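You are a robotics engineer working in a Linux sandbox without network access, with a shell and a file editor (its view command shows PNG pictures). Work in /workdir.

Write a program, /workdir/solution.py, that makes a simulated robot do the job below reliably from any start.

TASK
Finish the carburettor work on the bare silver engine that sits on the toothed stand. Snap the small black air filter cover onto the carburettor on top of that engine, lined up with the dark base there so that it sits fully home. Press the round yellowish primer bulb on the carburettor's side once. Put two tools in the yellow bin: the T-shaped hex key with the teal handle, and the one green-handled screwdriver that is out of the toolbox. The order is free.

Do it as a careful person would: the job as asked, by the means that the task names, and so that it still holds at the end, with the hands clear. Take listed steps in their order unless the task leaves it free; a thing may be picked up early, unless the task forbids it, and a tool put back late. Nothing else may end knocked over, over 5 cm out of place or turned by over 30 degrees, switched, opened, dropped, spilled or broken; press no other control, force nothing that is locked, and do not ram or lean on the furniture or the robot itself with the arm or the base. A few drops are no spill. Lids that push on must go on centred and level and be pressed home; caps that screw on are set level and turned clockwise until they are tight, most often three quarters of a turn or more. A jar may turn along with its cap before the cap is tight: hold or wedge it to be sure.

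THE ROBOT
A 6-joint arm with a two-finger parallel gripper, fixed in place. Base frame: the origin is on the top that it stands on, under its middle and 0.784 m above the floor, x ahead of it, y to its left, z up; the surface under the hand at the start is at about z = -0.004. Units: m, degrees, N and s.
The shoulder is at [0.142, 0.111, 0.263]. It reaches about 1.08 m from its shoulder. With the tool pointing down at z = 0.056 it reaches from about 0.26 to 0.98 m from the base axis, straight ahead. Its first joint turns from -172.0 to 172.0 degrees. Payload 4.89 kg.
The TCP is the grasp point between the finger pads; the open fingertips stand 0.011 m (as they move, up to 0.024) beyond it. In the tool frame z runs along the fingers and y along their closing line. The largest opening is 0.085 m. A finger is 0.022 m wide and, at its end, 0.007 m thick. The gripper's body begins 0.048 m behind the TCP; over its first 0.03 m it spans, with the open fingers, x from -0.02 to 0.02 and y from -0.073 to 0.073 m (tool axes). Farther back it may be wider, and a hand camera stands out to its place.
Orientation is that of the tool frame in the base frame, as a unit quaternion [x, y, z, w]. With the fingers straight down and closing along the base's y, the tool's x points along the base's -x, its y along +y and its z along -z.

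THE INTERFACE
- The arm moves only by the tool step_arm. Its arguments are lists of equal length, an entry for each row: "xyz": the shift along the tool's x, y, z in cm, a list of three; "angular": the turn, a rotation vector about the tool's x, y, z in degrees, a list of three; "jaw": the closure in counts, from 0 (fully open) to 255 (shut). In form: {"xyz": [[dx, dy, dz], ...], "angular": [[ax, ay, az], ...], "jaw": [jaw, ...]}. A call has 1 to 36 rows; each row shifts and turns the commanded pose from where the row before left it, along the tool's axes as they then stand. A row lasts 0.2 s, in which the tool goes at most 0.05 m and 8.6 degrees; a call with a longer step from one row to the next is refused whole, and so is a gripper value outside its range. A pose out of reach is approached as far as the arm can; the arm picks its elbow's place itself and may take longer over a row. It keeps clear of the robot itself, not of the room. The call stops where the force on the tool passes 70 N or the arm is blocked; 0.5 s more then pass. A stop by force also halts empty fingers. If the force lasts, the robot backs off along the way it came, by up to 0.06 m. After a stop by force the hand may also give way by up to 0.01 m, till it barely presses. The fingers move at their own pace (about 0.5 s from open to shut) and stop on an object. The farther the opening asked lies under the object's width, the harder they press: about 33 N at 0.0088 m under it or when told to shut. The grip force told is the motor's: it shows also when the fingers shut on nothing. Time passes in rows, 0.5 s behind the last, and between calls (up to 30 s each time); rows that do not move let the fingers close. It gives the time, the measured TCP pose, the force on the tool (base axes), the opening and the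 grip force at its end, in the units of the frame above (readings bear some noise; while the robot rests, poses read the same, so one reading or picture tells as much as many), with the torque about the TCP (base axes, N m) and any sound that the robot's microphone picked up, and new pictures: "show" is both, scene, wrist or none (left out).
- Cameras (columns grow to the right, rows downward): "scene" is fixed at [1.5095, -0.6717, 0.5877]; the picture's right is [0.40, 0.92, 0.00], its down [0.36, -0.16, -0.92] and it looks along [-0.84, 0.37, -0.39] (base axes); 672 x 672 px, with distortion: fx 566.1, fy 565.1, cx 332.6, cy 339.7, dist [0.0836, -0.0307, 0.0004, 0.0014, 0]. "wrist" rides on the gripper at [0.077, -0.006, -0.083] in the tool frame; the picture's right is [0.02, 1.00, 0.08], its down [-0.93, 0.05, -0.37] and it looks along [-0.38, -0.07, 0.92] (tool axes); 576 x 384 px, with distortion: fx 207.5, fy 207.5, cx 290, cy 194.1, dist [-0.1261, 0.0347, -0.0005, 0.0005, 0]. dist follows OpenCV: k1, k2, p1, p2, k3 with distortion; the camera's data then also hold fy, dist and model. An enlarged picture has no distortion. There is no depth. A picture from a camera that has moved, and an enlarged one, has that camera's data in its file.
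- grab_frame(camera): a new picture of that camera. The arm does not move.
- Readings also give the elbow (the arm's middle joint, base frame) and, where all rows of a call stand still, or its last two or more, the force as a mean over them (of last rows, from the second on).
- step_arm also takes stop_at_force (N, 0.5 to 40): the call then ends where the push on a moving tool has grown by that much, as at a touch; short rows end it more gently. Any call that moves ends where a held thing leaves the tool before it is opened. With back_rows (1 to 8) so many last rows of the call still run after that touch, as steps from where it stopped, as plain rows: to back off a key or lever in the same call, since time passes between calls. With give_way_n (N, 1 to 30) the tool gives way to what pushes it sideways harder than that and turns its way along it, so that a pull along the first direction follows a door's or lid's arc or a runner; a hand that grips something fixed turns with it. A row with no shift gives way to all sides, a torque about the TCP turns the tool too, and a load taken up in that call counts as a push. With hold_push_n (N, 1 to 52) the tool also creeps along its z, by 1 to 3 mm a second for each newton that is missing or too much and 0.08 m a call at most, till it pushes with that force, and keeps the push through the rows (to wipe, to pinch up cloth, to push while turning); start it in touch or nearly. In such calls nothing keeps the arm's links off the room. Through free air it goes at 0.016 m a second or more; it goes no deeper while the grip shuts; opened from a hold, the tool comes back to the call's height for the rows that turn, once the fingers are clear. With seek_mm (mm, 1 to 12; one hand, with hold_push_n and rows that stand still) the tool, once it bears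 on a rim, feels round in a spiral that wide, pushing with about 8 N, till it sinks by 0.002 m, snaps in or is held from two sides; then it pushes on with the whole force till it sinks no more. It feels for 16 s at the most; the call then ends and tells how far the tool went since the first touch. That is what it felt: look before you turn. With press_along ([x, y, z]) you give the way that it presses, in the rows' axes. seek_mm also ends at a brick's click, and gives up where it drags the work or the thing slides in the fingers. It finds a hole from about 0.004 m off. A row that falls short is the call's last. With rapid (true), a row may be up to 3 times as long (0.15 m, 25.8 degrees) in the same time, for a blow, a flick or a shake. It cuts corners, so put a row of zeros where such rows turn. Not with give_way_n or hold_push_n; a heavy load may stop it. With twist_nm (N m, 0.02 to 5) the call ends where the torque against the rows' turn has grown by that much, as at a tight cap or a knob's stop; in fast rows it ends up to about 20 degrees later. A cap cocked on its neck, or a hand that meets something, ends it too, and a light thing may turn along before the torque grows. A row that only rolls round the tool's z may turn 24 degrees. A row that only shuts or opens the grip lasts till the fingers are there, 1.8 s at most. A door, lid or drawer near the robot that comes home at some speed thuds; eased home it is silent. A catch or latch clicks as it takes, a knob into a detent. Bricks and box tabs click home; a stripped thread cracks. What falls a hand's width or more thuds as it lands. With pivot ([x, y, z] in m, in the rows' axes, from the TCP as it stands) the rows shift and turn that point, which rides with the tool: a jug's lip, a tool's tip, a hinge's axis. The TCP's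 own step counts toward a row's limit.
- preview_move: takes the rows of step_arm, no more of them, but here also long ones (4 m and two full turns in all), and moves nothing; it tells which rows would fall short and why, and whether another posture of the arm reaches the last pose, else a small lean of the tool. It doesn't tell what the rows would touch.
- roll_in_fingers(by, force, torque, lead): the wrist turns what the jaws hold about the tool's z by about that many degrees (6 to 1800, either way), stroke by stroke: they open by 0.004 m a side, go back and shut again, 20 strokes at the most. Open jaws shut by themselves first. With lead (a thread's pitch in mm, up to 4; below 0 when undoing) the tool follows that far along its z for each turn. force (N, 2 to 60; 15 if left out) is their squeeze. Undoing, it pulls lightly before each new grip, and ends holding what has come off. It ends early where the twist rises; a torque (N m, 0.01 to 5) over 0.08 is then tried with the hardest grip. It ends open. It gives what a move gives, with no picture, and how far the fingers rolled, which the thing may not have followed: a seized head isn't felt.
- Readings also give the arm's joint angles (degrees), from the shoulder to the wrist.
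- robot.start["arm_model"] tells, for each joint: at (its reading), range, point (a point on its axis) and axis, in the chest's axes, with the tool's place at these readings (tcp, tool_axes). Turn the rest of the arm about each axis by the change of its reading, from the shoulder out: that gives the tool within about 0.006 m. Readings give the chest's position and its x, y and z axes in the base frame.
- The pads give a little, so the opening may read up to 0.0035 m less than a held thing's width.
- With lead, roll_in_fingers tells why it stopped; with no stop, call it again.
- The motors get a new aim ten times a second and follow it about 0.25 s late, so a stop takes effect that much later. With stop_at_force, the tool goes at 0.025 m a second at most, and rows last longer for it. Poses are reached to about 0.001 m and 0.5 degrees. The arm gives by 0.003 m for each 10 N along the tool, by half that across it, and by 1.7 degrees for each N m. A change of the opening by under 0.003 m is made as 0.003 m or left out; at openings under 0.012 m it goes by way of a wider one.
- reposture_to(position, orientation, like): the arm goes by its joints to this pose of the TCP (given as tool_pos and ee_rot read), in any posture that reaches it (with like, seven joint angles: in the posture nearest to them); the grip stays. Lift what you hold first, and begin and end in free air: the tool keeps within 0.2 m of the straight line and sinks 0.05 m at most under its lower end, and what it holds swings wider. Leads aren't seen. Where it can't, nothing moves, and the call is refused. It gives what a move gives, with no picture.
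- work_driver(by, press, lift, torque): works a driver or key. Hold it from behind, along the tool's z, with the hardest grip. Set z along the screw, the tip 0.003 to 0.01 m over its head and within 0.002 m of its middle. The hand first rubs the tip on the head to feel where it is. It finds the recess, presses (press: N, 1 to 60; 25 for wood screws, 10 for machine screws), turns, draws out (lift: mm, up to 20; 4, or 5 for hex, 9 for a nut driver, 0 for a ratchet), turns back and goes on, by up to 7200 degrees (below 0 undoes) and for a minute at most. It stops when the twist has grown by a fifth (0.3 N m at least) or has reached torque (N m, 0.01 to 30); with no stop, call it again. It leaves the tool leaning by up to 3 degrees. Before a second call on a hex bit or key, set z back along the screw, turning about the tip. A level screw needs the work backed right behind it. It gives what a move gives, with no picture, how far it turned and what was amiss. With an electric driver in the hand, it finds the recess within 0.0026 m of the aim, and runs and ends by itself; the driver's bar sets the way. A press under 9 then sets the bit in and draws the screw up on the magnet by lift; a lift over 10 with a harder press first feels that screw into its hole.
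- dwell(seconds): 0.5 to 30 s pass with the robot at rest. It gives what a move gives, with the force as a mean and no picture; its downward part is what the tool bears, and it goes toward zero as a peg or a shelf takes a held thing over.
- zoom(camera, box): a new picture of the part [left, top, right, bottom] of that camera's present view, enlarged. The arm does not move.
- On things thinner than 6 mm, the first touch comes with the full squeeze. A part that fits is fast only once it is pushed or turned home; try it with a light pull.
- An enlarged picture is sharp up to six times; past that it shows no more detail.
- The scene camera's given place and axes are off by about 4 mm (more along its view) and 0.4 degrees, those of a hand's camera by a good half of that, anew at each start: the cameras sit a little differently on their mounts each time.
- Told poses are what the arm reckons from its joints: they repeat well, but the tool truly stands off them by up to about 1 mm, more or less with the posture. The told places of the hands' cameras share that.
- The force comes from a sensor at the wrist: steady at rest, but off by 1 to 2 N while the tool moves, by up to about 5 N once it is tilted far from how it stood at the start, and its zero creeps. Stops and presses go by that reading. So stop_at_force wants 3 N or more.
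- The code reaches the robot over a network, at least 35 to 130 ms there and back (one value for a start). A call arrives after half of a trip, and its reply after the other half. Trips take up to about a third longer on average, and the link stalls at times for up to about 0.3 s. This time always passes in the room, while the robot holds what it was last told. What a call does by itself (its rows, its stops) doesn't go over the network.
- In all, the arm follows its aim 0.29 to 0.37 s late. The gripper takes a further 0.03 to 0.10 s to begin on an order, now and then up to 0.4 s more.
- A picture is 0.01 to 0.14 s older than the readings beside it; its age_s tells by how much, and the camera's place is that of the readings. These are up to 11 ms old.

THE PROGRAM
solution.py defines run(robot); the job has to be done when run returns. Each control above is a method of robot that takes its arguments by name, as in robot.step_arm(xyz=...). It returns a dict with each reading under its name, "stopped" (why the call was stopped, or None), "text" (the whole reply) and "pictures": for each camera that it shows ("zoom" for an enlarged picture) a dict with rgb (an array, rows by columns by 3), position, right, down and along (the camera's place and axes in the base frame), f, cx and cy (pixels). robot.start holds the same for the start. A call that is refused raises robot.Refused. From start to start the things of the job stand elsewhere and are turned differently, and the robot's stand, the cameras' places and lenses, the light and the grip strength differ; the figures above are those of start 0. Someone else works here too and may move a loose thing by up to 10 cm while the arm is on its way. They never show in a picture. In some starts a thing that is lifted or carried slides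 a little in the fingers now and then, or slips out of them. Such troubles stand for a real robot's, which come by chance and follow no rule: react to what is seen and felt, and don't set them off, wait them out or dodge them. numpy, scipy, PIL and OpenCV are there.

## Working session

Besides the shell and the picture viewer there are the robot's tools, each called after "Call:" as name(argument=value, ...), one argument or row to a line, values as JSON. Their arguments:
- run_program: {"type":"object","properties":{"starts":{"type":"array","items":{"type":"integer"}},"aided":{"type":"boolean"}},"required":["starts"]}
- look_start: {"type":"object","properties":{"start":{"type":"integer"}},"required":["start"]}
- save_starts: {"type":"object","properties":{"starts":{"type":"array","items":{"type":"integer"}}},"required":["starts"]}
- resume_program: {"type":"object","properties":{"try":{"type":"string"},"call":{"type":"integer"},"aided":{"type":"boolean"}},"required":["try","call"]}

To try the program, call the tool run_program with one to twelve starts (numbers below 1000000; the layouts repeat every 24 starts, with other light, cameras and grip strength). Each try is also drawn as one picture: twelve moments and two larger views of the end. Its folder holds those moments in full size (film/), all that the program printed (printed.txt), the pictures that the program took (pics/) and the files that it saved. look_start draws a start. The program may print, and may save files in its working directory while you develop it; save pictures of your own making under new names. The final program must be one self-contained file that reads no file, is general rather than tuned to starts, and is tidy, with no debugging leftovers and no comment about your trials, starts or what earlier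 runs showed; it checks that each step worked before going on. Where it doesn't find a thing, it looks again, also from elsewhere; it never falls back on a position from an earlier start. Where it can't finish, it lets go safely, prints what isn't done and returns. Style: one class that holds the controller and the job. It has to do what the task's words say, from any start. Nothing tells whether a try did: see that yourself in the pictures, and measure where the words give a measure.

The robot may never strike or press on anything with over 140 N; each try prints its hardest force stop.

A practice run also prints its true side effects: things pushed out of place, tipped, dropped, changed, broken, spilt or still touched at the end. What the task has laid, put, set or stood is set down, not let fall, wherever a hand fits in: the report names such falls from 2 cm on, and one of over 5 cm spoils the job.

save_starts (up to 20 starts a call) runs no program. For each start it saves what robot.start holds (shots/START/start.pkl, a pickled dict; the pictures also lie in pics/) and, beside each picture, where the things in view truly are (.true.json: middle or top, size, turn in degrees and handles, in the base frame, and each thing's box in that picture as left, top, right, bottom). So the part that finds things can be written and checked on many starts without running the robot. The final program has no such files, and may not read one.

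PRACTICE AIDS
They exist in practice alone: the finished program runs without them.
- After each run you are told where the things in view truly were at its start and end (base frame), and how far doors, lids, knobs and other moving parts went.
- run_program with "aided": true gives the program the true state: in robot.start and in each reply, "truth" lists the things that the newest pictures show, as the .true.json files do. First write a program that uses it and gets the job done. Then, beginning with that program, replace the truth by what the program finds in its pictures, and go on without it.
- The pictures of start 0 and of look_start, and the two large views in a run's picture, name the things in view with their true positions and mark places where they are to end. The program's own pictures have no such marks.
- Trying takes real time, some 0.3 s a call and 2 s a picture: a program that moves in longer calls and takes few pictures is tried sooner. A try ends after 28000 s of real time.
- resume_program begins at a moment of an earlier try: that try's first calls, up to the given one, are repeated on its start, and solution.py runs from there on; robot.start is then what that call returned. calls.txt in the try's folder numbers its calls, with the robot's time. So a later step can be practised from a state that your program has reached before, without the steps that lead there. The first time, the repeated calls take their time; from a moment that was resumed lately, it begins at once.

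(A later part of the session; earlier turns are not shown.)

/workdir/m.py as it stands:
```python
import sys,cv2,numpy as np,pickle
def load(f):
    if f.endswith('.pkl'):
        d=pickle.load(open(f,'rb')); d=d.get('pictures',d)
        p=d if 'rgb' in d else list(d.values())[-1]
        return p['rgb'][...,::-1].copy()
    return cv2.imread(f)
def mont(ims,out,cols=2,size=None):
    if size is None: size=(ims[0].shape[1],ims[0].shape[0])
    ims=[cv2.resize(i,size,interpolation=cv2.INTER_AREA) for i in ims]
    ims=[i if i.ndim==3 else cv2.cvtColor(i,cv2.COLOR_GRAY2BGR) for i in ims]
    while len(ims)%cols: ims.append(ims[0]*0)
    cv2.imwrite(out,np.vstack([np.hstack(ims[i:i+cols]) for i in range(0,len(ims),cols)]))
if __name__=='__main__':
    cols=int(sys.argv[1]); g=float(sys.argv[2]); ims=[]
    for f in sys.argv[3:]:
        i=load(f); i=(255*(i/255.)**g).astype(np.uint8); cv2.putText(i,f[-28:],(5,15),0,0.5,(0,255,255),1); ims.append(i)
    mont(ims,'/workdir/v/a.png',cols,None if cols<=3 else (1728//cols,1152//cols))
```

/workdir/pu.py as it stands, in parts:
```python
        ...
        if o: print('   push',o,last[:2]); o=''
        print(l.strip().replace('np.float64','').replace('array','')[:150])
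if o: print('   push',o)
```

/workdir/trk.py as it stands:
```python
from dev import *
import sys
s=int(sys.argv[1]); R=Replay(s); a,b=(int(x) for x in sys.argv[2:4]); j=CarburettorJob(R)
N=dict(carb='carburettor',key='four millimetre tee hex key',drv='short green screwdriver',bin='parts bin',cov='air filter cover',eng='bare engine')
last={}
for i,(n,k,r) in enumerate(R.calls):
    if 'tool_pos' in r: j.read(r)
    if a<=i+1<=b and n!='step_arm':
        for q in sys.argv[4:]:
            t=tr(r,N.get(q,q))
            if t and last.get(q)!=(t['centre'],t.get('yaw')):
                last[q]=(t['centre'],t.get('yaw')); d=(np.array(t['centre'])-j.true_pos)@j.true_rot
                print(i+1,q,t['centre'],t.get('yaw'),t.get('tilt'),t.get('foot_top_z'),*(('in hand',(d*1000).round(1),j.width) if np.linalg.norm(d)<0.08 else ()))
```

Call:
run_program(
  starts=[95,96,97,98,99,100,101,102,106,118,119,142],
  aided=true,
)

```text
start 95: the program ran to its end; ended at 1425 s after 815 calls; force stops 0; side effects: none; picture: runs/045_start95/film.png
truly, at the start (base frame, m): carburettor middle [0.111, -0.767, 0.268], turned 94.0 degrees; primer bulb middle [0.096, -0.728, 0.264], slid to -0.0 (shut 0.0, open 0.006); four millimetre tee hex key middle [0.188, -0.262, 0.007], turned 65.0 degrees; parts bin middle [0.647, -0.835, 0.066], turned 89.0 degrees; short green screwdriver middle [0.379, -0.488, 0.007], turned 89.0 degrees
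truly, at the end (base frame, m): carburettor middle [0.112, -0.768, 0.268], turned 94.0 degrees; primer bulb middle [0.096, -0.729, 0.264], slid to -0.0 (shut 0.0, open 0.006); parts bin middle [0.64, -0.835, 0.066], turned 89.0 degrees; air filter cover middle [0.117, -0.772, 0.302], turned -87.0 degrees; choke lever middle [0.149, -0.768, 0.277], turned to 0.0 degrees (shut 0.0, open 40.0); throttle lever middle [0.074, -0.753, 0.264], turned to -0.0 degrees (shut 0.0, open 60.0); intake block middle [0.098, -0.76, 0.239], turned 94.0 degrees; starter cup middle [0.135, -0.765, 0.2], turned to 0.0 degrees (shut 0.0, open 360.0); bare engine middle [0.12, -0.769, 0.204], turned 94.0 degrees; stop switch wire middle [0.09, -0.865, 0.21]; spark plug middle [0.027, -0.758, 0.188], turned 94.0 degrees; sprocket engine stand middle [0.109, -0.757, 0.068], turned 129.0 degrees
truly, parts that move: primer bulb slides from 0 (shut) to 6 (open) mm: -0 at the start, -0 to 6 on the way, -0 at the end; choke lever turns from 0 (shut) to 40 (open) degrees: 0 at the start, 0 to 0 on the way, 0 at the end; throttle lever turns from 0 (shut) to 60 (open) degrees: -0 at the start, -0 to -0 on the way, -0 at the end; starter cup turns from 0 (shut) to 360 (open) degrees: 0 at the start, 0 to 0 on the way, 0 at the end
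Trying again: no way to bring the air filter cover to its place.
Trying again: no way to bring the air filter cover to its place.
Trying again: no way to bring the air filter cover to its place.
Trying again: stopped on the way: the arm fell short.

start 96: the program ran to its end; ended at 366 s after 180 calls; force stops 0; side effects: none; picture: runs/045_start96/film.png
truly, at the start (base frame, m): carburettor middle [0.447, -0.259, 0.265], turned 48.0 degrees; primer bulb middle [0.465, -0.22, 0.262], slid to -0.0 (shut 0.0, open 0.006); four millimetre tee hex key middle [0.871, 0.029, 0.004], turned -132.0 degrees; parts bin middle [0.805, -0.599, 0.055], turned -68.0 degrees; short green screwdriver middle [0.485, -0.471, 0.004], turned -172.0 degrees; choke lever middle [0.473, -0.286, 0.274], turned to 0.0 degrees (shut 0.0, open 40.0); left carburettor screw middle [0.447, -0.259, 0.262], turned 48.0 degrees; stop switch wire middle [0.363, -0.313, 0.207]; right carburettor screw middle [0.44, -0.23, 0.262], turned 48.0 degrees; throttle lever middle [0.432, -0.221, 0.262], turned to -0.0 degrees (shut 0.0, open 60.0); intake block middle [0.444, -0.244, 0.237], turned 48.0 degrees; starter cup middle [0.466, -0.275, 0.197], turned to 0.0 degrees (shut 0.0, open 360.0); bare engine middle [0.452, -0.266, 0.201], turned 48.0 degrees; spark plug middle [0.396, -0.192, 0.185], turned 48.0 degrees; sprocket engine stand middle [0.453, -0.251, 0.066], turned 83.0 degrees
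truly, at the end (base frame, m): carburettor middle [0.447, -0.26, 0.265], turned 49.0 degrees; primer bulb middle [0.464, -0.221, 0.262], slid to -0.0 (shut 0.0, open 0.006); parts bin middle [0.805, -0.599, 0.055], turned -68.0 degrees; air filter cover middle [0.447, -0.266, 0.299], turned -133.0 degrees; choke lever middle [0.473, -0.287, 0.274], turned to 0.0 degrees (shut 0.0, open 40.0); throttle lever middle [0.431, -0.222, 0.262], turned to -0.0 degrees (shut 0.0, open 60.0); intake block middle [0.443, -0.244, 0.237], turned 48.0 degrees; starter cup middle [0.466, -0.275, 0.197], turned to 0.0 degrees (shut 0.0, open 360.0); bare engine middle [0.452, -0.266, 0.201], turned 48.0 degrees; stop switch wire middle [0.363, -0.313, 0.207]; spark plug middle [0.395, -0.192, 0.185], turned 48.0 degrees; sprocket engine stand middle [0.453, -0.251, 0.066], turned 83.0 degrees
truly, parts that move: primer bulb slides from 0 (shut) to 6 (open) mm: -0 at the start, -0 to 6 on the way, -0 at the end; choke lever turns from 0 (shut) to 40 (open) degrees: 0 at the start, 0 to 0 on the way, 0 at the end; throttle lever turns from 0 (shut) to 60 (open) degrees: -0 at the start, -0 to -0 on the way, -0 at the end; starter cup turns from 0 (shut) to 360 (open) degrees: 0 at the start, 0 to 0 on the way, 0 at the end; red pliers handle turns from 0 (shut) to 32 (open) degrees: 0 at the start, 0 to 0 on the way, 0 at the end

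start 97: the program ran to its end; ended at 296 s after 163 calls; force stops 0; side effects: none; picture: runs/045_start97/film.png
truly, at the start (base frame, m): carburettor middle [0.466, -0.179, 0.261], turned 61.0 degrees; primer bulb middle [0.475, -0.137, 0.257], slid to -0.0 (shut 0.0, open 0.006); four millimetre tee hex key middle [0.791, 0.133, 0.0], turned -75.0 degrees; parts bin middle [0.781, -0.439, 0.058], turned -133.0 degrees; short green screwdriver middle [0.853, -0.211, -0.001], turned -3.0 degrees; throttle lever middle [0.443, -0.145, 0.257], turned to -0.0 degrees (shut 0.0, open 60.0); right carburettor screw middle [0.453, -0.152, 0.257], turned 61.0 degrees; left carburettor screw middle [0.466, -0.179, 0.257], turned 61.0 degrees; intake block middle [0.46, -0.165, 0.232], turned 61.0 degrees; choke lever middle [0.497, -0.199, 0.27], turned to 0.0 degrees (shut 0.0, open 40.0); spark plug middle [0.401, -0.126, 0.181], turned 61.0 degrees; ignition lead middle [0.535, 0.243, 0.122]; bare engine middle [0.473, -0.185, 0.196], turned 61.0 degrees; starter cup middle [0.488, -0.19, 0.193], turned to 0.0 degrees (shut 0.0, open 360.0); spark plug boot middle [0.564, 0.276, 0.145], turned 116.0 degrees; spare engine spark plug middle [0.564, 0.283, 0.124], turned 116.0 degrees
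truly, at the end (base frame, m): carburettor middle [0.466, -0.18, 0.261], turned 62.0 degrees; primer bulb middle [0.475, -0.139, 0.257], slid to -0.0 (shut 0.0, open 0.006); parts bin middle [0.781, -0.439, 0.058], turned -133.0 degrees; air filter cover middle [0.468, -0.186, 0.295], turned -119.0 degrees; choke lever middle [0.498, -0.201, 0.27], turned to 0.0 degrees (shut 0.0, open 40.0); intake block middle [0.459, -0.166, 0.232], turned 62.0 degrees; starter cup middle [0.488, -0.19, 0.193], turned to 0.0 degrees (shut 0.0, open 360.0); bare engine middle [0.473, -0.185, 0.196], turned 62.0 degrees; stop switch wire middle [0.396, -0.251, 0.203]; sprocket engine stand middle [0.47, -0.17, 0.061], turned 96.0 degrees
truly, parts that move: primer bulb slides from 0 (shut) to 6 (open) mm: -0 at the start, -0 to 6 on the way, -0 at the end; throttle lever turns from 0 (shut) to 60 (open) degrees: -0 at the start, -0 to -0 on the way, -0 at the end; choke lever turns from 0 (shut) to 40 (open) degrees: 0 at the start, 0 to 0 on the way, 0 at the end; starter cup turns from 0 (shut) to 360 (open) degrees: 0 at the start, 0 to 0 on the way, 0 at the end

start 98: the program ran to its end; ended at 424 s after 222 calls; force stops 0; side effects: none; picture: runs/045_start98/film.png
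truly, at the start (base frame, m): carburettor middle [0.516, -0.13, 0.269], turned 62.0 degrees; primer bulb middle [0.525, -0.089, 0.266], slid to -0.0 (shut 0.0, open 0.006); four millimetre tee hex key middle [0.759, 0.103, 0.008], turned -86.0 degrees; parts bin middle [0.879, -0.537, 0.061], turned 31.0 degrees; short green screwdriver middle [0.971, -0.234, 0.008], turned -105.0 degrees; choke lever middle [0.548, -0.15, 0.278], turned to 0.0 degrees (shut 0.0, open 40.0); left carburettor screw middle [0.516, -0.13, 0.266], turned 62.0 degrees; right carburettor screw middle [0.503, -0.104, 0.266], turned 62.0 degrees; throttle lever middle [0.493, -0.097, 0.266], turned to -0.0 degrees (shut 0.0, open 60.0); intake block middle [0.51, -0.116, 0.241], turned 62.0 degrees; starter cup middle [0.538, -0.141, 0.201], turned to 0.0 degrees (shut 0.0, open 360.0); bare engine middle [0.523, -0.136, 0.205], turned 62.0 degrees; stop switch wire middle [0.447, -0.203, 0.211]; spark plug middle [0.451, -0.078, 0.189], turned 62.0 degrees; sprocket engine stand middle [0.52, -0.121, 0.07], turned 97.0 degrees
truly, at the end (base frame, m): carburettor middle [0.517, -0.132, 0.269], turned 62.0 degrees; primer bulb middle [0.525, -0.09, 0.266], slid to -0.0 (shut 0.0, open 0.006); four millimetre tee hex key middle [0.866, -0.532, 0.012], turned 151.0 degrees; parts bin middle [0.882, -0.533, 0.061], turned 31.0 degrees; air filter cover middle [0.519, -0.138, 0.303], turned -119.0 degrees; choke lever middle [0.548, -0.152, 0.278], turned to 0.0 degrees (shut 0.0, open 40.0); throttle lever middle [0.493, -0.098, 0.266], turned to -0.0 degrees (shut 0.0, open 60.0); intake block middle [0.51, -0.117, 0.241], turned 62.0 degrees; starter cup middle [0.538, -0.141, 0.201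], turned to 0.0 degrees (shut 0.0, open 360.0); bare engine middle [0.523, -0.136, 0.205], turned 62.0 degrees; stop switch wire middle [0.447, -0.203, 0.211]; spark plug middle [0.451, -0.078, 0.189], turned 62.0 degrees; sprocket engine stand middle [0.52, -0.121, 0.07], turned 97.0 degrees
truly, parts that move: primer bulb slides from 0 (shut) to 6 (open) mm: -0 at the start, -0 to 5.6 on the way, -0 at the end; choke lever turns from 0 (shut) to 40 (open) degrees: 0 at the start, 0 to 0 on the way, 0 at the end; throttle lever turns from 0 (shut) to 60 (open) degrees: -0 at the start, -0 to -0 on the way, -0 at the end; starter cup turns from 0 (shut) to 360 (open) degrees: 0 at the start, 0 to 0 on the way, 0 at the end

start 99: the program ran to its end; ended at 383 s after 211 calls; force stops 0; side effects: none; picture: runs/045_start99/film.png
truly, at the start (base frame, m): carburettor middle [0.79, -0.301, 0.261], turned -84.0 degrees; primer bulb middle [0.807, -0.34, 0.257], slid to -0.0 (shut 0.0, open 0.006); four millimetre tee hex key middle [0.758, -0.713, 0.0], turned -72.0 degrees; parts bin middle [0.291, -0.274, 0.052], turned 63.0 degrees; short green screwdriver middle [0.503, -0.487, -0.001], turned 157.0 degrees; tin lid middle [0.558, 0.182, 0.086], turned -34.0 degrees; spark plug boot middle [0.795, 0.202, 0.152], turned -107.0 degrees; glue tube middle [0.602, 0.162, 0.065], turned 145.0 degrees; wire brush middle [0.585, 0.2, 0.072], turned 124.0 degrees; engine cover middle [0.79, 0.147, 0.094], turned -107.0 degrees; spark plug socket middle [0.602, 0.208, 0.072], turned 124.0 degrees; sealant tube middle [0.562, 0.208, 0.064], turned -48.0 degrees; teal screwdriver middle [0.599, 0.244, 0.069], turned 158.0 degrees; stop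 switch wire middle [0.807, -0.202, 0.203]; ignition lead middle [0.84, 0.211, 0.133]; nine millimetre combination spanner middle [0.643, 0.242, 0.061], turned -126.0 degrees
truly, at the end (base frame, m): carburettor middle [0.792, -0.3, 0.261], turned -84.0 degrees; primer bulb middle [0.808, -0.339, 0.257], slid to -0.0 (shut 0.0, open 0.006); four millimetre tee hex key middle [0.293, -0.248, 0.004], turned 123.0 degrees; parts bin middle [0.291, -0.274, 0.052], turned 63.0 degrees; short green screwdriver middle [0.247, -0.282, 0.003], turned -58.0 degrees; air filter cover middle [0.787, -0.296, 0.295], turned 95.0 degrees; choke lever middle [0.754, -0.301, 0.27], turned to 0.0 degrees (shut 0.0, open 40.0); right carburettor screw middle [0.817, -0.315, 0.257], turned -84.0 degrees; throttle lever middle [0.83, -0.315, 0.257], turned to -0.0 degrees (shut 0.0, open 60.0); intake block middle [0.804, -0.309, 0.232], turned -84.0 degrees; starter cup middle [0.766, -0.304, 0.193], turned to -0.0 degrees (shut 0.0, open 360.0); bare engine middle [0.782, -0.3, 0.196], turned -84.0 degrees; stop switch wire middle [0.807, -0.202, 0.203]; spark plug middle [0.874, -0.308, 0.181], turned -84.0 degrees; sprocket engine stand middle [0.793, -0.311, 0.061], turned -49.0 degrees
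truly, parts that move: primer bulb slides from 0 (shut) to 6 (open) mm: -0 at the start, -0 to 6 on the way, -0 at the end; choke lever turns from 0 (shut) to 40 (open) degrees: 0 at the start, 0 to 0 on the way, 0 at the end; throttle lever turns from 0 (shut) to 60 (open) degrees: -0 at the start, -0 to -0 on the way, -0 at the end; starter cup turns from 0 (shut) to 360 (open) degrees: 0 at the start, 0 to 0 on the way, -0 at the end; teal pliers handle turns from 0 (shut) to 32 (open) degrees: -0 at the start, -0 to -0 on the way, -0 at the end; red pliers handle turns from 0 (shut) to 32 (open) degrees: 0 at the start, 0 to 0 on the way, 0 at the end

start 100: the program ran to its end; ended at 341 s after 162 calls; force stops 0; side effects: none; picture: runs/045_start100/film.png
truly, at the start (base frame, m): carburettor middle [0.459, -0.17, 0.261], turned 60.0 degrees; primer bulb middle [0.469, -0.129, 0.258], slid to -0.0 (shut 0.0, open 0.006); four millimetre tee hex key middle [0.788, 0.199, 0.001], turned 92.0 degrees; parts bin middle [0.79, -0.562, 0.054], turned -6.0 degrees; short green screwdriver middle [0.798, -0.351, 0.0], turned -114.0 degrees; stop switch wire middle [0.387, -0.24, 0.204]; choke lever middle [0.489, -0.191, 0.271], turned to 0.0 degrees (shut 0.0, open 40.0); throttle lever middle [0.436, -0.136, 0.258], turned to -0.0 degrees (shut 0.0, open 60.0); intake block middle [0.453, -0.156, 0.233], turned 60.0 degrees; bare engine middle [0.465, -0.176, 0.197], turned 60.0 degrees; starter cup middle [0.48, -0.182, 0.194], turned to 0.0 degrees (shut 0.0, open 360.0); spark plug middle [0.395, -0.115, 0.182], turned 60.0 degrees; red engine cover screw middle [0.188, -0.535, 0.127], turned 37.0 degrees; spark plug boot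 middle [0.157, -0.573, 0.153], turned 37.0 degrees; engine cover middle [0.194, -0.532, 0.095], turned 37.0 degrees; ignition lead middle [0.116, -0.553, 0.134]
truly, at the end (base frame, m): carburettor middle [0.458, -0.171, 0.261], turned 60.0 degrees; primer bulb middle [0.468, -0.13, 0.258], slid to -0.0 (shut 0.0, open 0.006); parts bin middle [0.79, -0.562, 0.054], turned -6.0 degrees; air filter cover middle [0.46, -0.177, 0.296], turned -120.0 degrees; choke lever middle [0.489, -0.192, 0.271], turned to 0.0 degrees (shut 0.0, open 40.0); right carburettor screw middle [0.445, -0.143, 0.258], turned 60.0 degrees; throttle lever middle [0.435, -0.137, 0.258], turned to -0.0 degrees (shut 0.0, open 60.0); intake block middle [0.452, -0.156, 0.233], turned 60.0 degrees; starter cup middle [0.48, -0.181, 0.194], turned to 0.0 degrees (shut 0.0, open 360.0); bare engine middle [0.465, -0.176, 0.197], turned 61.0 degrees; stop switch wire middle [0.387, -0.241, 0.204]; spark plug middle [0.394, -0.116, 0.182], turned 61.0 degrees; sprocket engine stand middle [0.463, -0.161, 0.062], turned 95.0 degrees
truly, parts that move: primer bulb slides from 0 (shut) to 6 (open) mm: -0 at the start, -0 to 6 on the way, -0 at the end; choke lever turns from 0 (shut) to 40 (open) degrees: 0 at the start, 0 to 0 on the way, 0 at the end; throttle lever turns from 0 (shut) to 60 (open) degrees: -0 at the start, -0 to -0 on the way, -0 at the end; starter cup turns from 0 (shut) to 360 (open) degrees: 0 at the start, 0 to 0 on the way, 0 at the end; red pliers handle turns from 0 (shut) to 32 (open) degrees: 0 at the start, 0 to 0 on the way, 0 at the end

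start 101: the program ran to its end; ended at 322 s after 153 calls; force stops 0; side effects: none; picture: runs/045_start101/film.png
truly, at the start (base frame, m): carburettor middle [0.693, -0.217, 0.26], turned -85.0 degrees; primer bulb middle [0.708, -0.256, 0.257], slid to -0.0 (shut 0.0, open 0.006); four millimetre tee hex key middle [0.595, -0.734, 0.0], turned -103.0 degrees; parts bin middle [0.297, -0.375, 0.058], turned -170.0 degrees; short green screwdriver middle [0.531, -0.314, -0.001], turned -108.0 degrees; choke lever middle [0.655, -0.217, 0.269], turned to 0.0 degrees (shut 0.0, open 40.0); starter cup middle [0.668, -0.219, 0.193], turned to 0.0 degrees (shut 0.0, open 360.0); intake block middle [0.706, -0.225, 0.232], turned -85.0 degrees; stop switch wire middle [0.712, -0.119, 0.203]; bare engine middle [0.684, -0.216, 0.196], turned -85.0 degrees
truly, at the end (base frame, m): carburettor middle [0.694, -0.216, 0.26], turned -86.0 degrees; primer bulb middle [0.709, -0.256, 0.257], slid to -0.0 (shut 0.0, open 0.006); four millimetre tee hex key middle [0.311, -0.381, 0.004], turned -50.0 degrees; parts bin middle [0.297, -0.375, 0.058], turned -170.0 degrees; short green screwdriver middle [0.277, -0.417, 0.003], turned 130.0 degrees; air filter cover middle [0.689, -0.212, 0.294], turned 93.0 degrees; choke lever middle [0.656, -0.216, 0.269], turned to 0.0 degrees (shut 0.0, open 40.0); intake block middle [0.706, -0.225, 0.232], turned -85.0 degrees; starter cup middle [0.668, -0.219, 0.193], turned to -0.0 degrees (shut 0.0, open 360.0); bare engine middle [0.684, -0.216, 0.196], turned -85.0 degrees; stop switch wire middle [0.712, -0.118, 0.203]; spark plug middle [0.776, -0.226, 0.181], turned -85.0 degrees; sprocket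 engine stand middle [0.695, -0.227, 0.061], turned -50.0 degrees
truly, parts that move: primer bulb slides from 0 (shut) to 6 (open) mm: -0 at the start, -0 to 5.9 on the way, -0 at the end; choke lever turns from 0 (shut) to 40 (open) degrees: 0 at the start, 0 to 0 on the way, 0 at the end; starter cup turns from 0 (shut) to 360 (open) degrees: 0 at the start, 0 to 0 on the way, -0 at the end; throttle lever turns from 0 (shut) to 60 (open) degrees: -0 at the start, -0 to -0 on the way, -0 at the end; red pliers handle turns from 0 (shut) to 32 (open) degrees: 0 at the start, 0 to 0 on the way, 0 at the end

start 102: the program ran to its end; ended at 344 s after 163 calls; force stops 0; side effects: none; picture: runs/045_start102/film.png
truly, at the start (base frame, m): carburettor middle [0.437, -0.268, 0.26], turned 50.0 degrees; primer bulb middle [0.453, -0.229, 0.257], slid to -0.0 (shut 0.0, open 0.006); four millimetre tee hex key middle [0.814, 0.095, 0.0], turned -120.0 degrees; parts bin middle [0.835, -0.581, 0.057], turned -142.0 degrees; short green screwdriver middle [0.487, -0.48, -0.001], turned 89.0 degrees; right carburettor screw middle [0.429, -0.24, 0.257], turned 50.0 degrees; left carburettor screw middle [0.437, -0.268, 0.257], turned 50.0 degrees; choke lever middle [0.463, -0.295, 0.269], turned to 0.0 degrees (shut 0.0, open 40.0); throttle lever middle [0.421, -0.231, 0.257], turned to -0.0 degrees (shut 0.0, open 60.0); intake block middle [0.433, -0.253, 0.232], turned 50.0 degrees; stop switch wire middle [0.354, -0.325, 0.203]; starter cup middle [0.456, -0.284, 0.193], turned to 0.0 degrees (shut 0.0, open 360.0); bare engine middle [0.442, -0.275, 0.196], turned 50.0 degrees; spark plug middle [0.384, -0.203, 0.181], turned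 50.0 degrees; sprocket engine stand middle [0.443, -0.26, 0.061], turned 85.0 degrees
truly, at the end (base frame, m): carburettor middle [0.436, -0.27, 0.26], turned 50.0 degrees; primer bulb middle [0.453, -0.231, 0.257], slid to -0.0 (shut 0.0, open 0.006); parts bin middle [0.835, -0.581, 0.057], turned -142.0 degrees; air filter cover middle [0.437, -0.276, 0.294], turned -131.0 degrees; choke lever middle [0.463, -0.296, 0.269], turned to 0.0 degrees (shut 0.0, open 40.0); throttle lever middle [0.42, -0.232, 0.257], turned to -0.0 degrees (shut 0.0, open 60.0); intake block middle [0.433, -0.254, 0.232], turned 50.0 degrees; starter cup middle [0.456, -0.284, 0.193], turned to 0.0 degrees (shut 0.0, open 360.0); bare engine middle [0.442, -0.275, 0.196], turned 50.0 degrees; stop switch wire middle [0.354, -0.325, 0.203]; spark plug middle [0.383, -0.204, 0.181], turned 50.0 degrees; sprocket engine stand middle [0.443, -0.26, 0.061], turned 85.0 degrees
truly, parts that move: primer bulb slides from 0 (shut) to 6 (open) mm: -0 at the start, -0 to 6 on the way, -0 at the end; choke lever turns from 0 (shut) to 40 (open) degrees: 0 at the start, 0 to 0 on the way, 0 at the end; throttle lever turns from 0 (shut) to 60 (open) degrees: -0 at the start, -0 to -0 on the way, -0 at the end; starter cup turns from 0 (shut) to 360 (open) degrees: 0 at the start, 0 to 0 on the way, 0 at the end

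start 106: the program ran to its end; ended at 324 s after 151 calls; force stops 0; side effects: none; picture: runs/045_start106/film.png
truly, at the start (base frame, m): carburettor middle [0.419, -0.61, 0.268], turned -122.0 degrees; primer bulb middle [0.408, -0.651, 0.264], slid to -0.0 (shut 0.0, open 0.006); four millimetre tee hex key middle [0.174, -1.061, 0.007], turned -55.0 degrees; parts bin middle [0.068, -0.503, 0.057], turned -7.0 degrees; short green screwdriver middle [0.183, -0.482, 0.007], turned -99.0 degrees
truly, at the end (base frame, m): carburettor middle [0.421, -0.611, 0.268], turned -122.0 degrees; primer bulb middle [0.41, -0.652, 0.264], slid to -0.0 (shut 0.0, open 0.006); four millimetre tee hex key middle [0.085, -0.544, 0.011], turned -68.0 degrees; parts bin middle [0.068, -0.503, 0.057], turned -7.0 degrees; short green screwdriver middle [0.06, -0.557, 0.01], turned -47.0 degrees; air filter cover middle [0.419, -0.604, 0.302], turned 58.0 degrees; choke lever middle [0.391, -0.588, 0.277], turned to 0.0 degrees (shut 0.0, open 40.0); throttle lever middle [0.442, -0.646, 0.264], turned to -0.0 degrees (shut 0.0, open 60.0); intake block middle [0.426, -0.625, 0.239], turned -121.0 degrees; starter cup middle [0.398, -0.598, 0.2], turned to -0.0 degrees (shut 0.0, open 360.0); bare engine middle [0.413, -0.604, 0.204], turned -121.0 degrees; stop switch wire middle [0.492, -0.541, 0.21]; spark plug middle [0.482, -0.666, 0.188], turned -121.0 degrees; sprocket engine stand middle [0.414, -0.619, 0.068], turned -87.0 degrees
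truly, parts that move: primer bulb slides from 0 (shut) to 6 (open) mm: -0 at the start, -0 to 6 on the way, -0 at the end; throttle lever turns from 0 (shut) to 60 (open) degrees: -0 at the start, -0 to -0 on the way, -0 at the end; starter cup turns from 0 (shut) to 360 (open) degrees: 0 at the start, 0 to 0 on the way, -0 at the end; choke lever turns from 0 (shut) to 40 (open) degrees: 0 at the start, 0 to 0 on the way, 0 at the end

start 118: the program ran to its end; ended at 476 s after 255 calls; force stops 0; side effects: none; picture: runs/045_start118/film.png
truly, at the start (base frame, m): carburettor middle [0.482, -0.22, 0.268], turned 54.0 degrees; primer bulb middle [0.496, -0.18, 0.264], slid to -0.0 (shut 0.0, open 0.006); four millimetre tee hex key middle [0.739, 0.027, 0.007], turned -10.0 degrees; parts bin middle [0.846, -0.695, 0.065], turned -57.0 degrees; short green screwdriver middle [0.877, -0.215, 0.006], turned -24.0 degrees; stop switch wire middle [0.403, -0.283, 0.21]; choke lever middle [0.51, -0.245, 0.277], turned to 0.0 degrees (shut 0.0, open 40.0); left carburettor screw middle [0.482, -0.22, 0.264], turned 54.0 degrees; right carburettor screw middle [0.472, -0.192, 0.264], turned 54.0 degrees; throttle lever middle [0.463, -0.184, 0.264], turned to -0.0 degrees (shut 0.0, open 60.0); intake block middle [0.477, -0.206, 0.239], turned 54.0 degrees; red engine cover screw middle [0.175, -0.556, 0.133], turned 31.0 degrees; spark plug boot middle [0.141, -0.591, 0.159], turned 31.0 degrees; bare engine middle [0.488, -0.227, 0.203], turned 54.0 degrees; engine cover middle [0.182, -0.554, 0.101], turned 31.0 degrees; starter cup middle [0.502, -0.235, 0.2], turned to -0.0 degrees (shut 0.0, open 360.0)
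truly, at the end (base frame, m): carburettor middle [0.482, -0.222, 0.268], turned 55.0 degrees; primer bulb middle [0.495, -0.181, 0.264], slid to -0.0 (shut 0.0, open 0.006); parts bin middle [0.848, -0.702, 0.065], turned -57.0 degrees; air filter cover middle [0.483, -0.228, 0.302], turned -126.0 degrees; choke lever middle [0.51, -0.246, 0.277], turned to 0.0 degrees (shut 0.0, open 40.0); throttle lever middle [0.462, -0.186, 0.264], turned to -0.0 degrees (shut 0.0, open 60.0); intake block middle [0.476, -0.206, 0.239], turned 55.0 degrees; starter cup middle [0.502, -0.234, 0.2], turned to 0.0 degrees (shut 0.0, open 360.0); bare engine middle [0.487, -0.227, 0.203], turned 55.0 degrees; stop switch wire middle [0.404, -0.284, 0.21]; spark plug middle [0.423, -0.16, 0.188], turned 55.0 degrees; sprocket engine stand middle [0.487, -0.212, 0.068], turned 89.0 degrees
truly, parts that move: primer bulb slides from 0 (shut) to 6 (open) mm: -0 at the start, -0 to 6 on the way, -0 at the end; choke lever turns from 0 (shut) to 40 (open) degrees: 0 at the start, 0 to 0 on the way, 0 at the end; throttle lever turns from 0 (shut) to 60 (open) degrees: -0 at the start, -0 to -0 on the way, -0 at the end; starter cup turns from 0 (shut) to 360 (open) degrees: -0 at the start, -0 to -0 on the way, 0 at the end; red pliers handle turns from 0 (shut) to 32 (open) degrees: 0 at the start, 0 to 0 on the way, 0 at the end
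Trying again: the bin is not back in its place.

start 119: the program ran to its end; ended at 730 s after 375 calls; force stops 0; side effects: none; picture: runs/045_start119/film.png
truly, at the start (base frame, m): carburettor middle [0.111, -0.767, 0.268], turned 94.0 degrees; primer bulb middle [0.095, -0.728, 0.264], slid to -0.0 (shut 0.0, open 0.006); four millimetre tee hex key middle [0.188, -0.262, 0.007], turned 65.0 degrees; parts bin middle [0.647, -0.835, 0.066], turned 89.0 degrees; short green screwdriver middle [0.379, -0.488, 0.007], turned 89.0 degrees; right carburettor screw middle [0.085, -0.752, 0.265], turned 94.0 degrees; throttle lever middle [0.073, -0.751, 0.264], turned to -0.0 degrees (shut 0.0, open 60.0); left carburettor screw middle [0.11, -0.767, 0.265], turned 94.0 degrees; choke lever middle [0.148, -0.768, 0.277], turned to 0.0 degrees (shut 0.0, open 40.0); intake block middle [0.098, -0.759, 0.239], turned 94.0 degrees; starter cup middle [0.135, -0.765, 0.2], turned to 0.0 degrees (shut 0.0, open 360.0); spark plug middle [0.027, -0.757, 0.188], turned 94.0 degrees; bare engine middle [0.12, -0.768, 0.204], turned 94.0 degrees; stop switch wire middle [0.09, -0.865, 0.21]; sprocket engine stand middle [0.109, -0.757, 0.068], turned 129.0 degrees; ignition lead middle [-0.059, -0.374, 0.129]
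truly, at the end (base frame, m): carburettor middle [0.11, -0.769, 0.268], turned 93.0 degrees; primer bulb middle [0.096, -0.729, 0.264], slid to -0.0 (shut 0.0, open 0.006); parts bin middle [0.645, -0.834, 0.066], turned 89.0 degrees; air filter cover middle [0.115, -0.773, 0.302], turned -87.0 degrees; choke lever middle [0.147, -0.77, 0.277], turned to 0.0 degrees (shut 0.0, open 40.0); intake block middle [0.097, -0.76, 0.239], turned 95.0 degrees; starter cup middle [0.134, -0.765, 0.2], turned to -0.0 degrees (shut 0.0, open 360.0); bare engine middle [0.119, -0.769, 0.204], turned 95.0 degrees; stop switch wire middle [0.092, -0.866, 0.21]; sprocket engine stand middle [0.109, -0.757, 0.068], turned 129.0 degrees; oily cotton rag middle [0.238, -0.582, 0.013]
truly, parts that move: primer bulb slides from 0 (shut) to 6 (open) mm: -0 at the start, -0 to 6 on the way, -0 at the end; throttle lever turns from 0 (shut) to 60 (open) degrees: -0 at the start, -0 to -0 on the way, -0 at the end; choke lever turns from 0 (shut) to 40 (open) degrees: 0 at the start, 0 to 0 on the way, 0 at the end; starter cup turns from 0 (shut) to 360 (open) degrees: 0 at the start, 0 to 0 on the way, -0 at the end
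Trying again: no way to bring the air filter cover to its place.
Trying again: no way to bring the air filter cover to its place.

start 142: the program ran to its end; ended at 383 s after 217 calls; force stops 0; side effects: none; picture: runs/045_start142/film.png
truly, at the start (base frame, m): carburettor middle [0.482, -0.22, 0.268], turned 54.0 degrees; primer bulb middle [0.496, -0.18, 0.264], slid to -0.0 (shut 0.0, open 0.006); four millimetre tee hex key middle [0.739, 0.027, 0.007], turned -10.0 degrees; parts bin middle [0.846, -0.695, 0.065], turned -57.0 degrees; short green screwdriver middle [0.877, -0.215, 0.006], turned -24.0 degrees; spark plug boot middle [0.637, 0.218, 0.151], turned 109.0 degrees; ignition lead middle [0.604, 0.19, 0.129]; spare engine spark plug middle [0.639, 0.225, 0.131], turned 109.0 degrees; second engine cover middle [0.606, 0.277, 0.106], turned 109.0 degrees; throttle lever middle [0.463, -0.184, 0.264], turned to -0.0 degrees (shut 0.0, open 60.0); right carburettor screw middle [0.472, -0.192, 0.264], turned 54.0 degrees; spare red engine middle [0.602, 0.264, 0.067], turned 109.0 degrees; intake block middle [0.477, -0.206, 0.239], turned 54.0 degrees; spark plug middle [0.424, -0.159, 0.188], turned 54.0 degrees
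truly, at the end (base frame, m): carburettor middle [0.481, -0.221, 0.268], turned 54.0 degrees; primer bulb middle [0.495, -0.181, 0.264], slid to -0.0 (shut 0.0, open 0.006); parts bin middle [0.825, -0.716, 0.065], turned -63.0 degrees; air filter cover middle [0.482, -0.227, 0.302], turned -126.0 degrees; choke lever middle [0.51, -0.245, 0.277], turned to 0.0 degrees (shut 0.0, open 40.0); right carburettor screw middle [0.472, -0.192, 0.264], turned 54.0 degrees; throttle lever middle [0.462, -0.184, 0.264], turned to -0.0 degrees (shut 0.0, open 60.0); intake block middle [0.477, -0.206, 0.239], turned 54.0 degrees; starter cup middle [0.502, -0.235, 0.2], turned to 0.0 degrees (shut 0.0, open 360.0); bare engine middle [0.488, -0.227, 0.203], turned 54.0 degrees; stop switch wire middle [0.403, -0.283, 0.21]; spark plug middle [0.424, -0.159, 0.188], turned 54.0 degrees; sprocket engine stand middle [0.487, -0.212, 0.068], turned 89.0 degrees
truly, parts that move: primer bulb slides from 0 (shut) to 6 (open) mm: -0 at the start, -0 to 6 on the way, -0 at the end; throttle lever turns from 0 (shut) to 60 (open) degrees: -0 at the start, -0 to -0 on the way, -0 at the end; choke lever turns from 0 (shut) to 40 (open) degrees: 0 at the start, 0 to 0 on the way, 0 at the end; starter cup turns from 0 (shut) to 360 (open) degrees: -0 at the start, -0 to -0 on the way, 0 at the end; teal pliers handle turns from 0 (shut) to 32 (open) degrees: -0 at the start, -0 to -0 on the way, -0 at the end
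```

```bash
cd /workdir && python chk.py 045 | cut -c1-150; for s in 119 95; do echo == $s; grep -A400 "plan air" runs/045_start$s/log.txt | grep -v "push\|base\|cover off\|drag to" | sed 's/air filter cover/cov/;s/np.float64//;s/array//g' | cut -c1-110 | head -48; done
```

```text
045_start95 815 {'key': [12, -28, 14], 'drv': [-14, -57, 13]} 57:click 809:snap | F21 
      [331] !! Trying again: no way to bring the air filter cover to its place.
      [530] !! Trying again: no way to bring the air filter cover to its place.
      [677] !! Trying again: no way to bring the air filter cover to its place.
      [758] !! Trying again: stopped on the way: the arm fell short.
045_start96 180 {'key': [21, -29, 12], 'drv': [-10, -39, 17]} 51:click 176:snap | F20 
045_start97 163 {'key': [14, 7, 13], 'drv': [-2, 39, 13]} 58:click 159:snap | F24 
045_start98 222 {'key': [-13, 9, 12], 'drv': [16, 11, 19]} 49:click 217:snap | F25 
045_start99 211 {'key': [24, 10, 13], 'drv': [-27, 35, 12]} 59:click 209:snap | F25 
045_start100 162 {'key': [15, 11, 13], 'drv': [8, -1, 17]} 57:click 158:snap | F21 ['143:stopped in row 16: the force']
045_start101 153 {'key': [-12, 8, 13], 'drv': [26, 37, 12]} 46:click 148:snap | F21 
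045_start102 163 {'key': [-18, -13, 9], 'drv': [-30, -13, 13]} 52:click 158:snap | F22 
045_start106 151 {'key': [21, -38, 13], 'drv': [-1, -54, 12]} 42:click 146:snap | F22 
045_start118 255 {'key': [6, -17, 13], 'drv': [1, -59, 13]} 56:click 251:snap | F22 ['92:stopped in row 1: the held t']
      [196] !! Trying again: the bin is not back in its place.
045_start119 375 {'key': [-15, 5, 14], 'drv': [24, 41, 13]} 42:click 371:snap | F26 
      [260] !! Trying again: no way to bring the air filter cover to its place.
      [336] !! Trying again: no way to bring the air filter cover to its place.
045_start142 217 {'key': [-24, 16, 10], 'drv': [0, -46, 13]} 48:click 213:snap | F20 
== 119
[188] plan cov inf None
[188] shift cov 12 ((1.55), ([-0.1839,  0.1543,  0.    ]))
[198] drag from [ 0.0016 -0.0009  0.0007] [-0.44 -1.23  7.22]
[206] cov [-0.0793 -0.8093 -0.0004  1.2384] 0.1824 0.2178
[206] cov [-0.0713 -0.8428 -0.0004  5.7627] 0.2022 0.1857
[206] cov [-0.0569 -0.8967 -0.0004  5.4004] 0.1792 0.1789
[211] cov [ 0.0104 -0.9277 -0.0004  1.6831] 1.1302 0.8063
[211] plan cov inf None
[211] shift cov 12 ((0.42), ([-0.1072,  0.09  ,  0.    ]))
[219] drag from [ 0.0011 -0.0006  0.0006] [-0.08 -0.81  6.71]
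[227] cov [-0.1415 -0.9208 -0.0004  2.1502] 0.1232 0.1721
[227] cov [-0.074  -0.8802 -0.0004  6.1053] 0.1574 0.2347
[227] cov [-0.0574 -0.8389 -0.0004  2.4931] 0.1946 0.2153
[232] cov [ 0.0104 -0.9284 -0.0004  1.6838] 1.1644 0.9938
[232] plan cov inf None
[232] shift cov 12 ((0.42), ([-0.1072,  0.09  ,  0.    ]))
[239] drag from [ 0.001  -0.0006  0.0006] [-0.82  0.24  6.17]
[247] cov [-0.0578 -0.8391 -0.0004  2.5098] 0.1825 0.2307
[247] cov [-0.14   -0.9229 -0.0004  2.0933] 0.1177 0.1561
[247] cov [-0.0762 -0.8803 -0.0004  6.0216] 0.1722 0.2202
[252] cov [ 0.0101 -0.9284 -0.0004  1.6823] 1.1613 1.0094
[252] plan cov inf None
[252] shift cov 12 ((0.42), ([-0.1072,  0.09  ,  0.    ]))
[258] drag from [ 0.0021 -0.0013  0.0007] [-0.12 -0.42  6.79]
[260] !! Trying again: no way to bring the cov to its place.
[270] cov [-0.0778 -0.8783 -0.0004  5.9741] 0.1869 0.2242
[270] cov [-0.1425 -0.9203 -0.0004  2.1879] 0.1161 0.1669
[270] cov [-0.0576 -0.8386 -0.0004  2.4975] 0.1975 0.2141
[275] cov [ 0.01   -0.9287 -0.0004  1.6829] 1.1657 1.03
[275] plan cov inf None
[275] shift cov 12 ((0.42), ([-0.1072,  0.09  ,  0.    ]))
[280] drag from [ 0.0032 -0.0012  0.0007] [ 0.01 -0.12  6.16]
[288] cov [-0.1438 -0.9192 -0.0004  2.2203] 0.0879 0.1716
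[288] cov [-0.0484 -0.8435 -0.0004  2.7165] 0.1367 0.2538
[288] cov [-0.0737 -0.8813 -0.0004  6.0908] 0.1984 0.2431
[293] cov [ 0.0099 -0.9291 -0.0004  1.684 ] 1.1822 1.02
[293] plan cov inf None
[293] shift cov 12 ((0.42), ([-0.1072,  0.09  ,  0.    ]))
[298] drag from [ 0.0031 -0.0014  0.0008] [-0.14 -0.16  6.16]
[306] cov [-0.1624 -0.912  -0.0004  2.8539] 0.1118 0.1444
[306] cov [-0.0743 -0.8808 -0.0004  6.0812] 0.184 0.2456
[306] cov [-0.0557 -0.8368 -0.0004  2.4727] 0.2036 0.2176
[311] cov [ 0.0098 -0.9292 -0.0004  1.6816] 1.1748 1.0106
[311] plan cov inf None
[311] shift cov 12 ((0.42), ([-0.1072,  0.09  ,  0.    ]))
[316] drag from [ 0.0034 -0.0014  0.0007] [-0.28 -0.07  6.76]
[324] cov [-0.0565 -0.8247 -0.0004  0.6584] 0.1549 0.2275
[324] cov [-0.1384 -0.9233 -0.0004  2.2388] 0.1564 0.1394
== 95
[207] plan cov inf None
[207] shift cov 12 ((1.54), ([-0.1685,  0.1414,  0.    ]))
[220] drag from [0.0002 0.0023 0.0003] [0.48 0.83 8.35]
[228] cov [-0.0489 -0.8399 -0.0013  2.6999] 0.1338 0.2228
[228] cov [-0.0883 -0.7568 -0.0013  1.8319] 0.1385 0.1745
[228] cov [-0.0158 -0.7734 -0.0013  0.7513] 0.1331 0.1566
[233] cov [-0.091  -0.7666 -0.0013  3.6486] 0.1971 0.2572
[233] cov [-0.0608 -0.7156 -0.0013  2.5668] 0.1613 0.1652
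[233] cov [-0.1749 -0.7476 -0.0013  1.249 ] 0.1187 0.1494
[239] cov [ 0.0097 -0.9276 -0.0013  1.6844] 1.1577 0.7538
[239] plan cov inf None
[239] shift cov 12 ((0.42), ([-0.1072,  0.09  ,  0.    ]))
[250] drag from [0.0007 0.0034 0.0004] [0.4  1.22 5.68]
[258] cov [-0.0804 -0.7978 -0.0013  5.0349] 0.1646 0.1842
[258] cov [-0.0749 -0.8673 -0.0013  5.9878] 0.1697 0.2338
[258] cov [-0.0571 -0.8376 -0.0013  2.4847] 0.1541 0.2034
[263] cov [-0.3116 -0.6577 -0.0013  2.5631] 0.205 0.1605
[263] cov [-0.2492 -0.7447 -0.0013  4.1513] 0.1482 0.1624
[263] cov [-0.2964 -0.7549 -0.0013  4.0029] 0.2073 0.1353
[269] cov [-0.3912 -0.6463 -0.0013  5.9898] 0.1337 0.3464
[269] cov [-0.4066 -0.5754 -0.0013  1.0385] 0.2557 0.2567
[269] cov [-0.3203 -0.6116 -0.0013  2.8435] 0.3249 0.289
[274] cov [-0.0632 -0.824  -0.0013  4.6178] 0.2546 0.3279
[274] cov [ 0.0078 -0.8478 -0.0013  3.2965] 0.1617 0.2748
[274] cov [ 0.0363 -0.7311 -0.0013  2.2488] 0.1781 0.2203
[279] cov [ 0.0087 -0.929  -0.0013  1.7029] 1.2396 0.8346
[279] plan cov inf None
[279] shift cov 12 ((0.42), ([-0.1072,  0.09  ,  0.    ]))
[290] drag from [0.0013 0.0036 0.0005] [0.43 1.09 5.32]
[298] cov [-0.0465 -0.8413 -0.0013  2.7391] 0.0973 0.1696
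[298] cov [-0.0556 -0.807  -0.0013  0.6362] 0.1698 0.2249
[298] cov [-0.0849 -0.8942 -0.0013  6.1887] 0.157 0.2273
[303] cov [-0.3065 -0.6638 -0.0013  2.6169] 0.1686 0.1729
[303] cov [-0.2562 -0.7417 -0.0013  4.128 ] 0.1198 0.1443
[303] cov [-0.2431 -0.7786 -0.0013  2.806 ] 0.1294 0.1519
[309] cov [-0.3909 -0.6452 -0.0013  5.9763] 0.1176 0.3816
[309] cov [-0.4066 -0.575  -0.0013  1.0384] 0.2636 0.3105
[309] cov [-0.3205 -0.6123 -0.0013  2.851 ] 0.3338 0.2817
[314] cov [-0.0301 -0.7853 -0.0013  4.158 ] 0.1895 0.2559
[314] cov [-0.1473 -0.8161 -0.0013  1.1   ] 0.2032 0.2209
[314] cov [-0.0089 -0.8165 -0.0013  6.1565] 0.1678 0.1954
[319] cov [ 0.0093 -0.9277 -0.0013  1.6818] 1.1936 0.7368
[319] plan cov inf None
[319] shift cov 12 ((0.42), ([-0.1072,  0.09  ,  0.    ]))
[329] drag from [0.0001 0.0027 0.0004] [0.63 1.11 5.29]
[331] !! Trying again: no way to bring the cov to its place.
[341] cov [-0.0466 -0.8422 -0.0013  2.6438] 0.107 0.1828
[341] cov [-0.0551 -0.8065 -0.0013  0.6364] 0.1775 0.2229
```

```bash
cd /workdir && python trk.py 119 183 236 cov | head -20; grep -B1 -A3 "drag to" runs/045_start119/log.txt | grep "drag\|plan" | cut -c1-120 | head -20; tail -22 runs/045_start119/log.txt | grep -v push | cut -c1-130; ls runs/045_start119/pics | grep -E "^(18[0-9]|2[01][0-9])_.*png" | tr '\n' ' '; python m.py 3 0.6 runs/045_start119/pics/{185_wrist,188_zoom,208_wrist,210_wrist,211_zoom,203_wrist}.png
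```

```text
185 cov [0.078, -0.983, 0.012] 124.0 0 [-0.002, 0.025]
203 cov [0.01, -0.928, 0.012] 96.0 0 [-0.002, 0.025]
[198] drag from [ 0.0016 -0.0009  0.0007] [-0.44 -1.23  7.22]
[199] drag to [-0.0001 -0.0013 -0.0019] [-1.3 -3.1  1.7]
[219] drag from [ 0.0011 -0.0006  0.0006] [-0.08 -0.81  6.71]
[220] drag to [ 0.0003 -0.0013 -0.0014] [-0.6 -1.5  1.6]
[239] drag from [ 0.001  -0.0006  0.0006] [-0.82  0.24  6.17]
[240] drag to [ 0.0011 -0.0021 -0.0015] [-0.8 -1.3  1.4]
[258] drag from [ 0.0021 -0.0013  0.0007] [-0.12 -0.42  6.79]
[259] drag to [ 0.0012 -0.002  -0.0014] [-1.  -1.4  1.8]
[280] drag from [ 0.0032 -0.0012  0.0007] [ 0.01 -0.12  6.16]
[281] drag to [ 0.0021 -0.0021 -0.0011] [-0.8 -1.9  1.8]
[298] drag from [ 0.0031 -0.0014  0.0008] [-0.14 -0.16  6.16]
[299] drag to [ 0.0023 -0.0024 -0.0018] [-0.7 -1.5  1.3]
[316] drag from [ 0.0034 -0.0014  0.0007] [-0.28 -0.07  6.76]
[317] drag to [ 0.0029 -0.0021 -0.0013] [-0.9 -1.7  1.5]
[334] drag from [ 0.0036 -0.0016  0.0006] [ 0.31 -0.97  6.17]
[335] drag to [ 0.0038 -0.0027  0.0006] [ 0.9 -3.5  6.3]
[324] air filter cover [-0.0175 -0.8595 -0.0004  3.1316] 0.1964 0.2672
[329] air filter cover [ 0.0094 -0.9293 -0.0004  1.6839] 1.1884 1.0262
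[329] plan air filter cover inf None
[329] shift air filter cover 12 (np.float64(0.42), array([-0.1072,  0.09  ,  0.    ]))
[334] drag from [ 0.0036 -0.0016  0.0006] [ 0.31 -0.97  6.17]
[335] drag to [ 0.0038 -0.0027  0.0006] [ 0.9 -3.5  6.3]
[336] !! Trying again: no way to bring the air filter cover to its place.
[341] base [ 0.1148 -0.7734  0.2875  1.6428] 1.3194
[341] cover off [-925.5051 1069.3177 1000.    ] 48.2127
[346] air filter cover [-0.0898 -0.8469 -0.0004  1.9844] 1.1188 0.7578
[346] plan air filter cover 0.0 (np.float64(0.0), array([-0.    ,  0.008 ,  0.0193]), array([ 0., -0., -1.]))
[348] air filter cover [-0.0907 -0.8467 -0.0004  1.9994] 1.0163 0.5075
[356] gripped air filter cover 0.0624 [-0.31 -0.22  3.06] 35.9 [-0.0003  0.0004  0.0001]
186_wrist.png 188_wrist.png 189_zoom.png 213_wrist.png 215_wrist.png 217_zoom.png [ WARN:0@0.006] global loadsave.cpp:275 findDecoder imread_('runs/045_start119/pics/185_wrist.png'): can't open/read file: check file path/integrity
Traceback (most recent call last):
  File "/workdir/m.py", line 17, in <module>
    i=load(f); i=(255*(i/255.)**g).astype(np.uint8); cv2.putText(i,f[-28:],(5,15),0,0.5,(0,255,255),1); ims.append(i)
                       ~^~~~~
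TypeError: unsupported operand type(s) for /: 'NoneType' and 'float'
```

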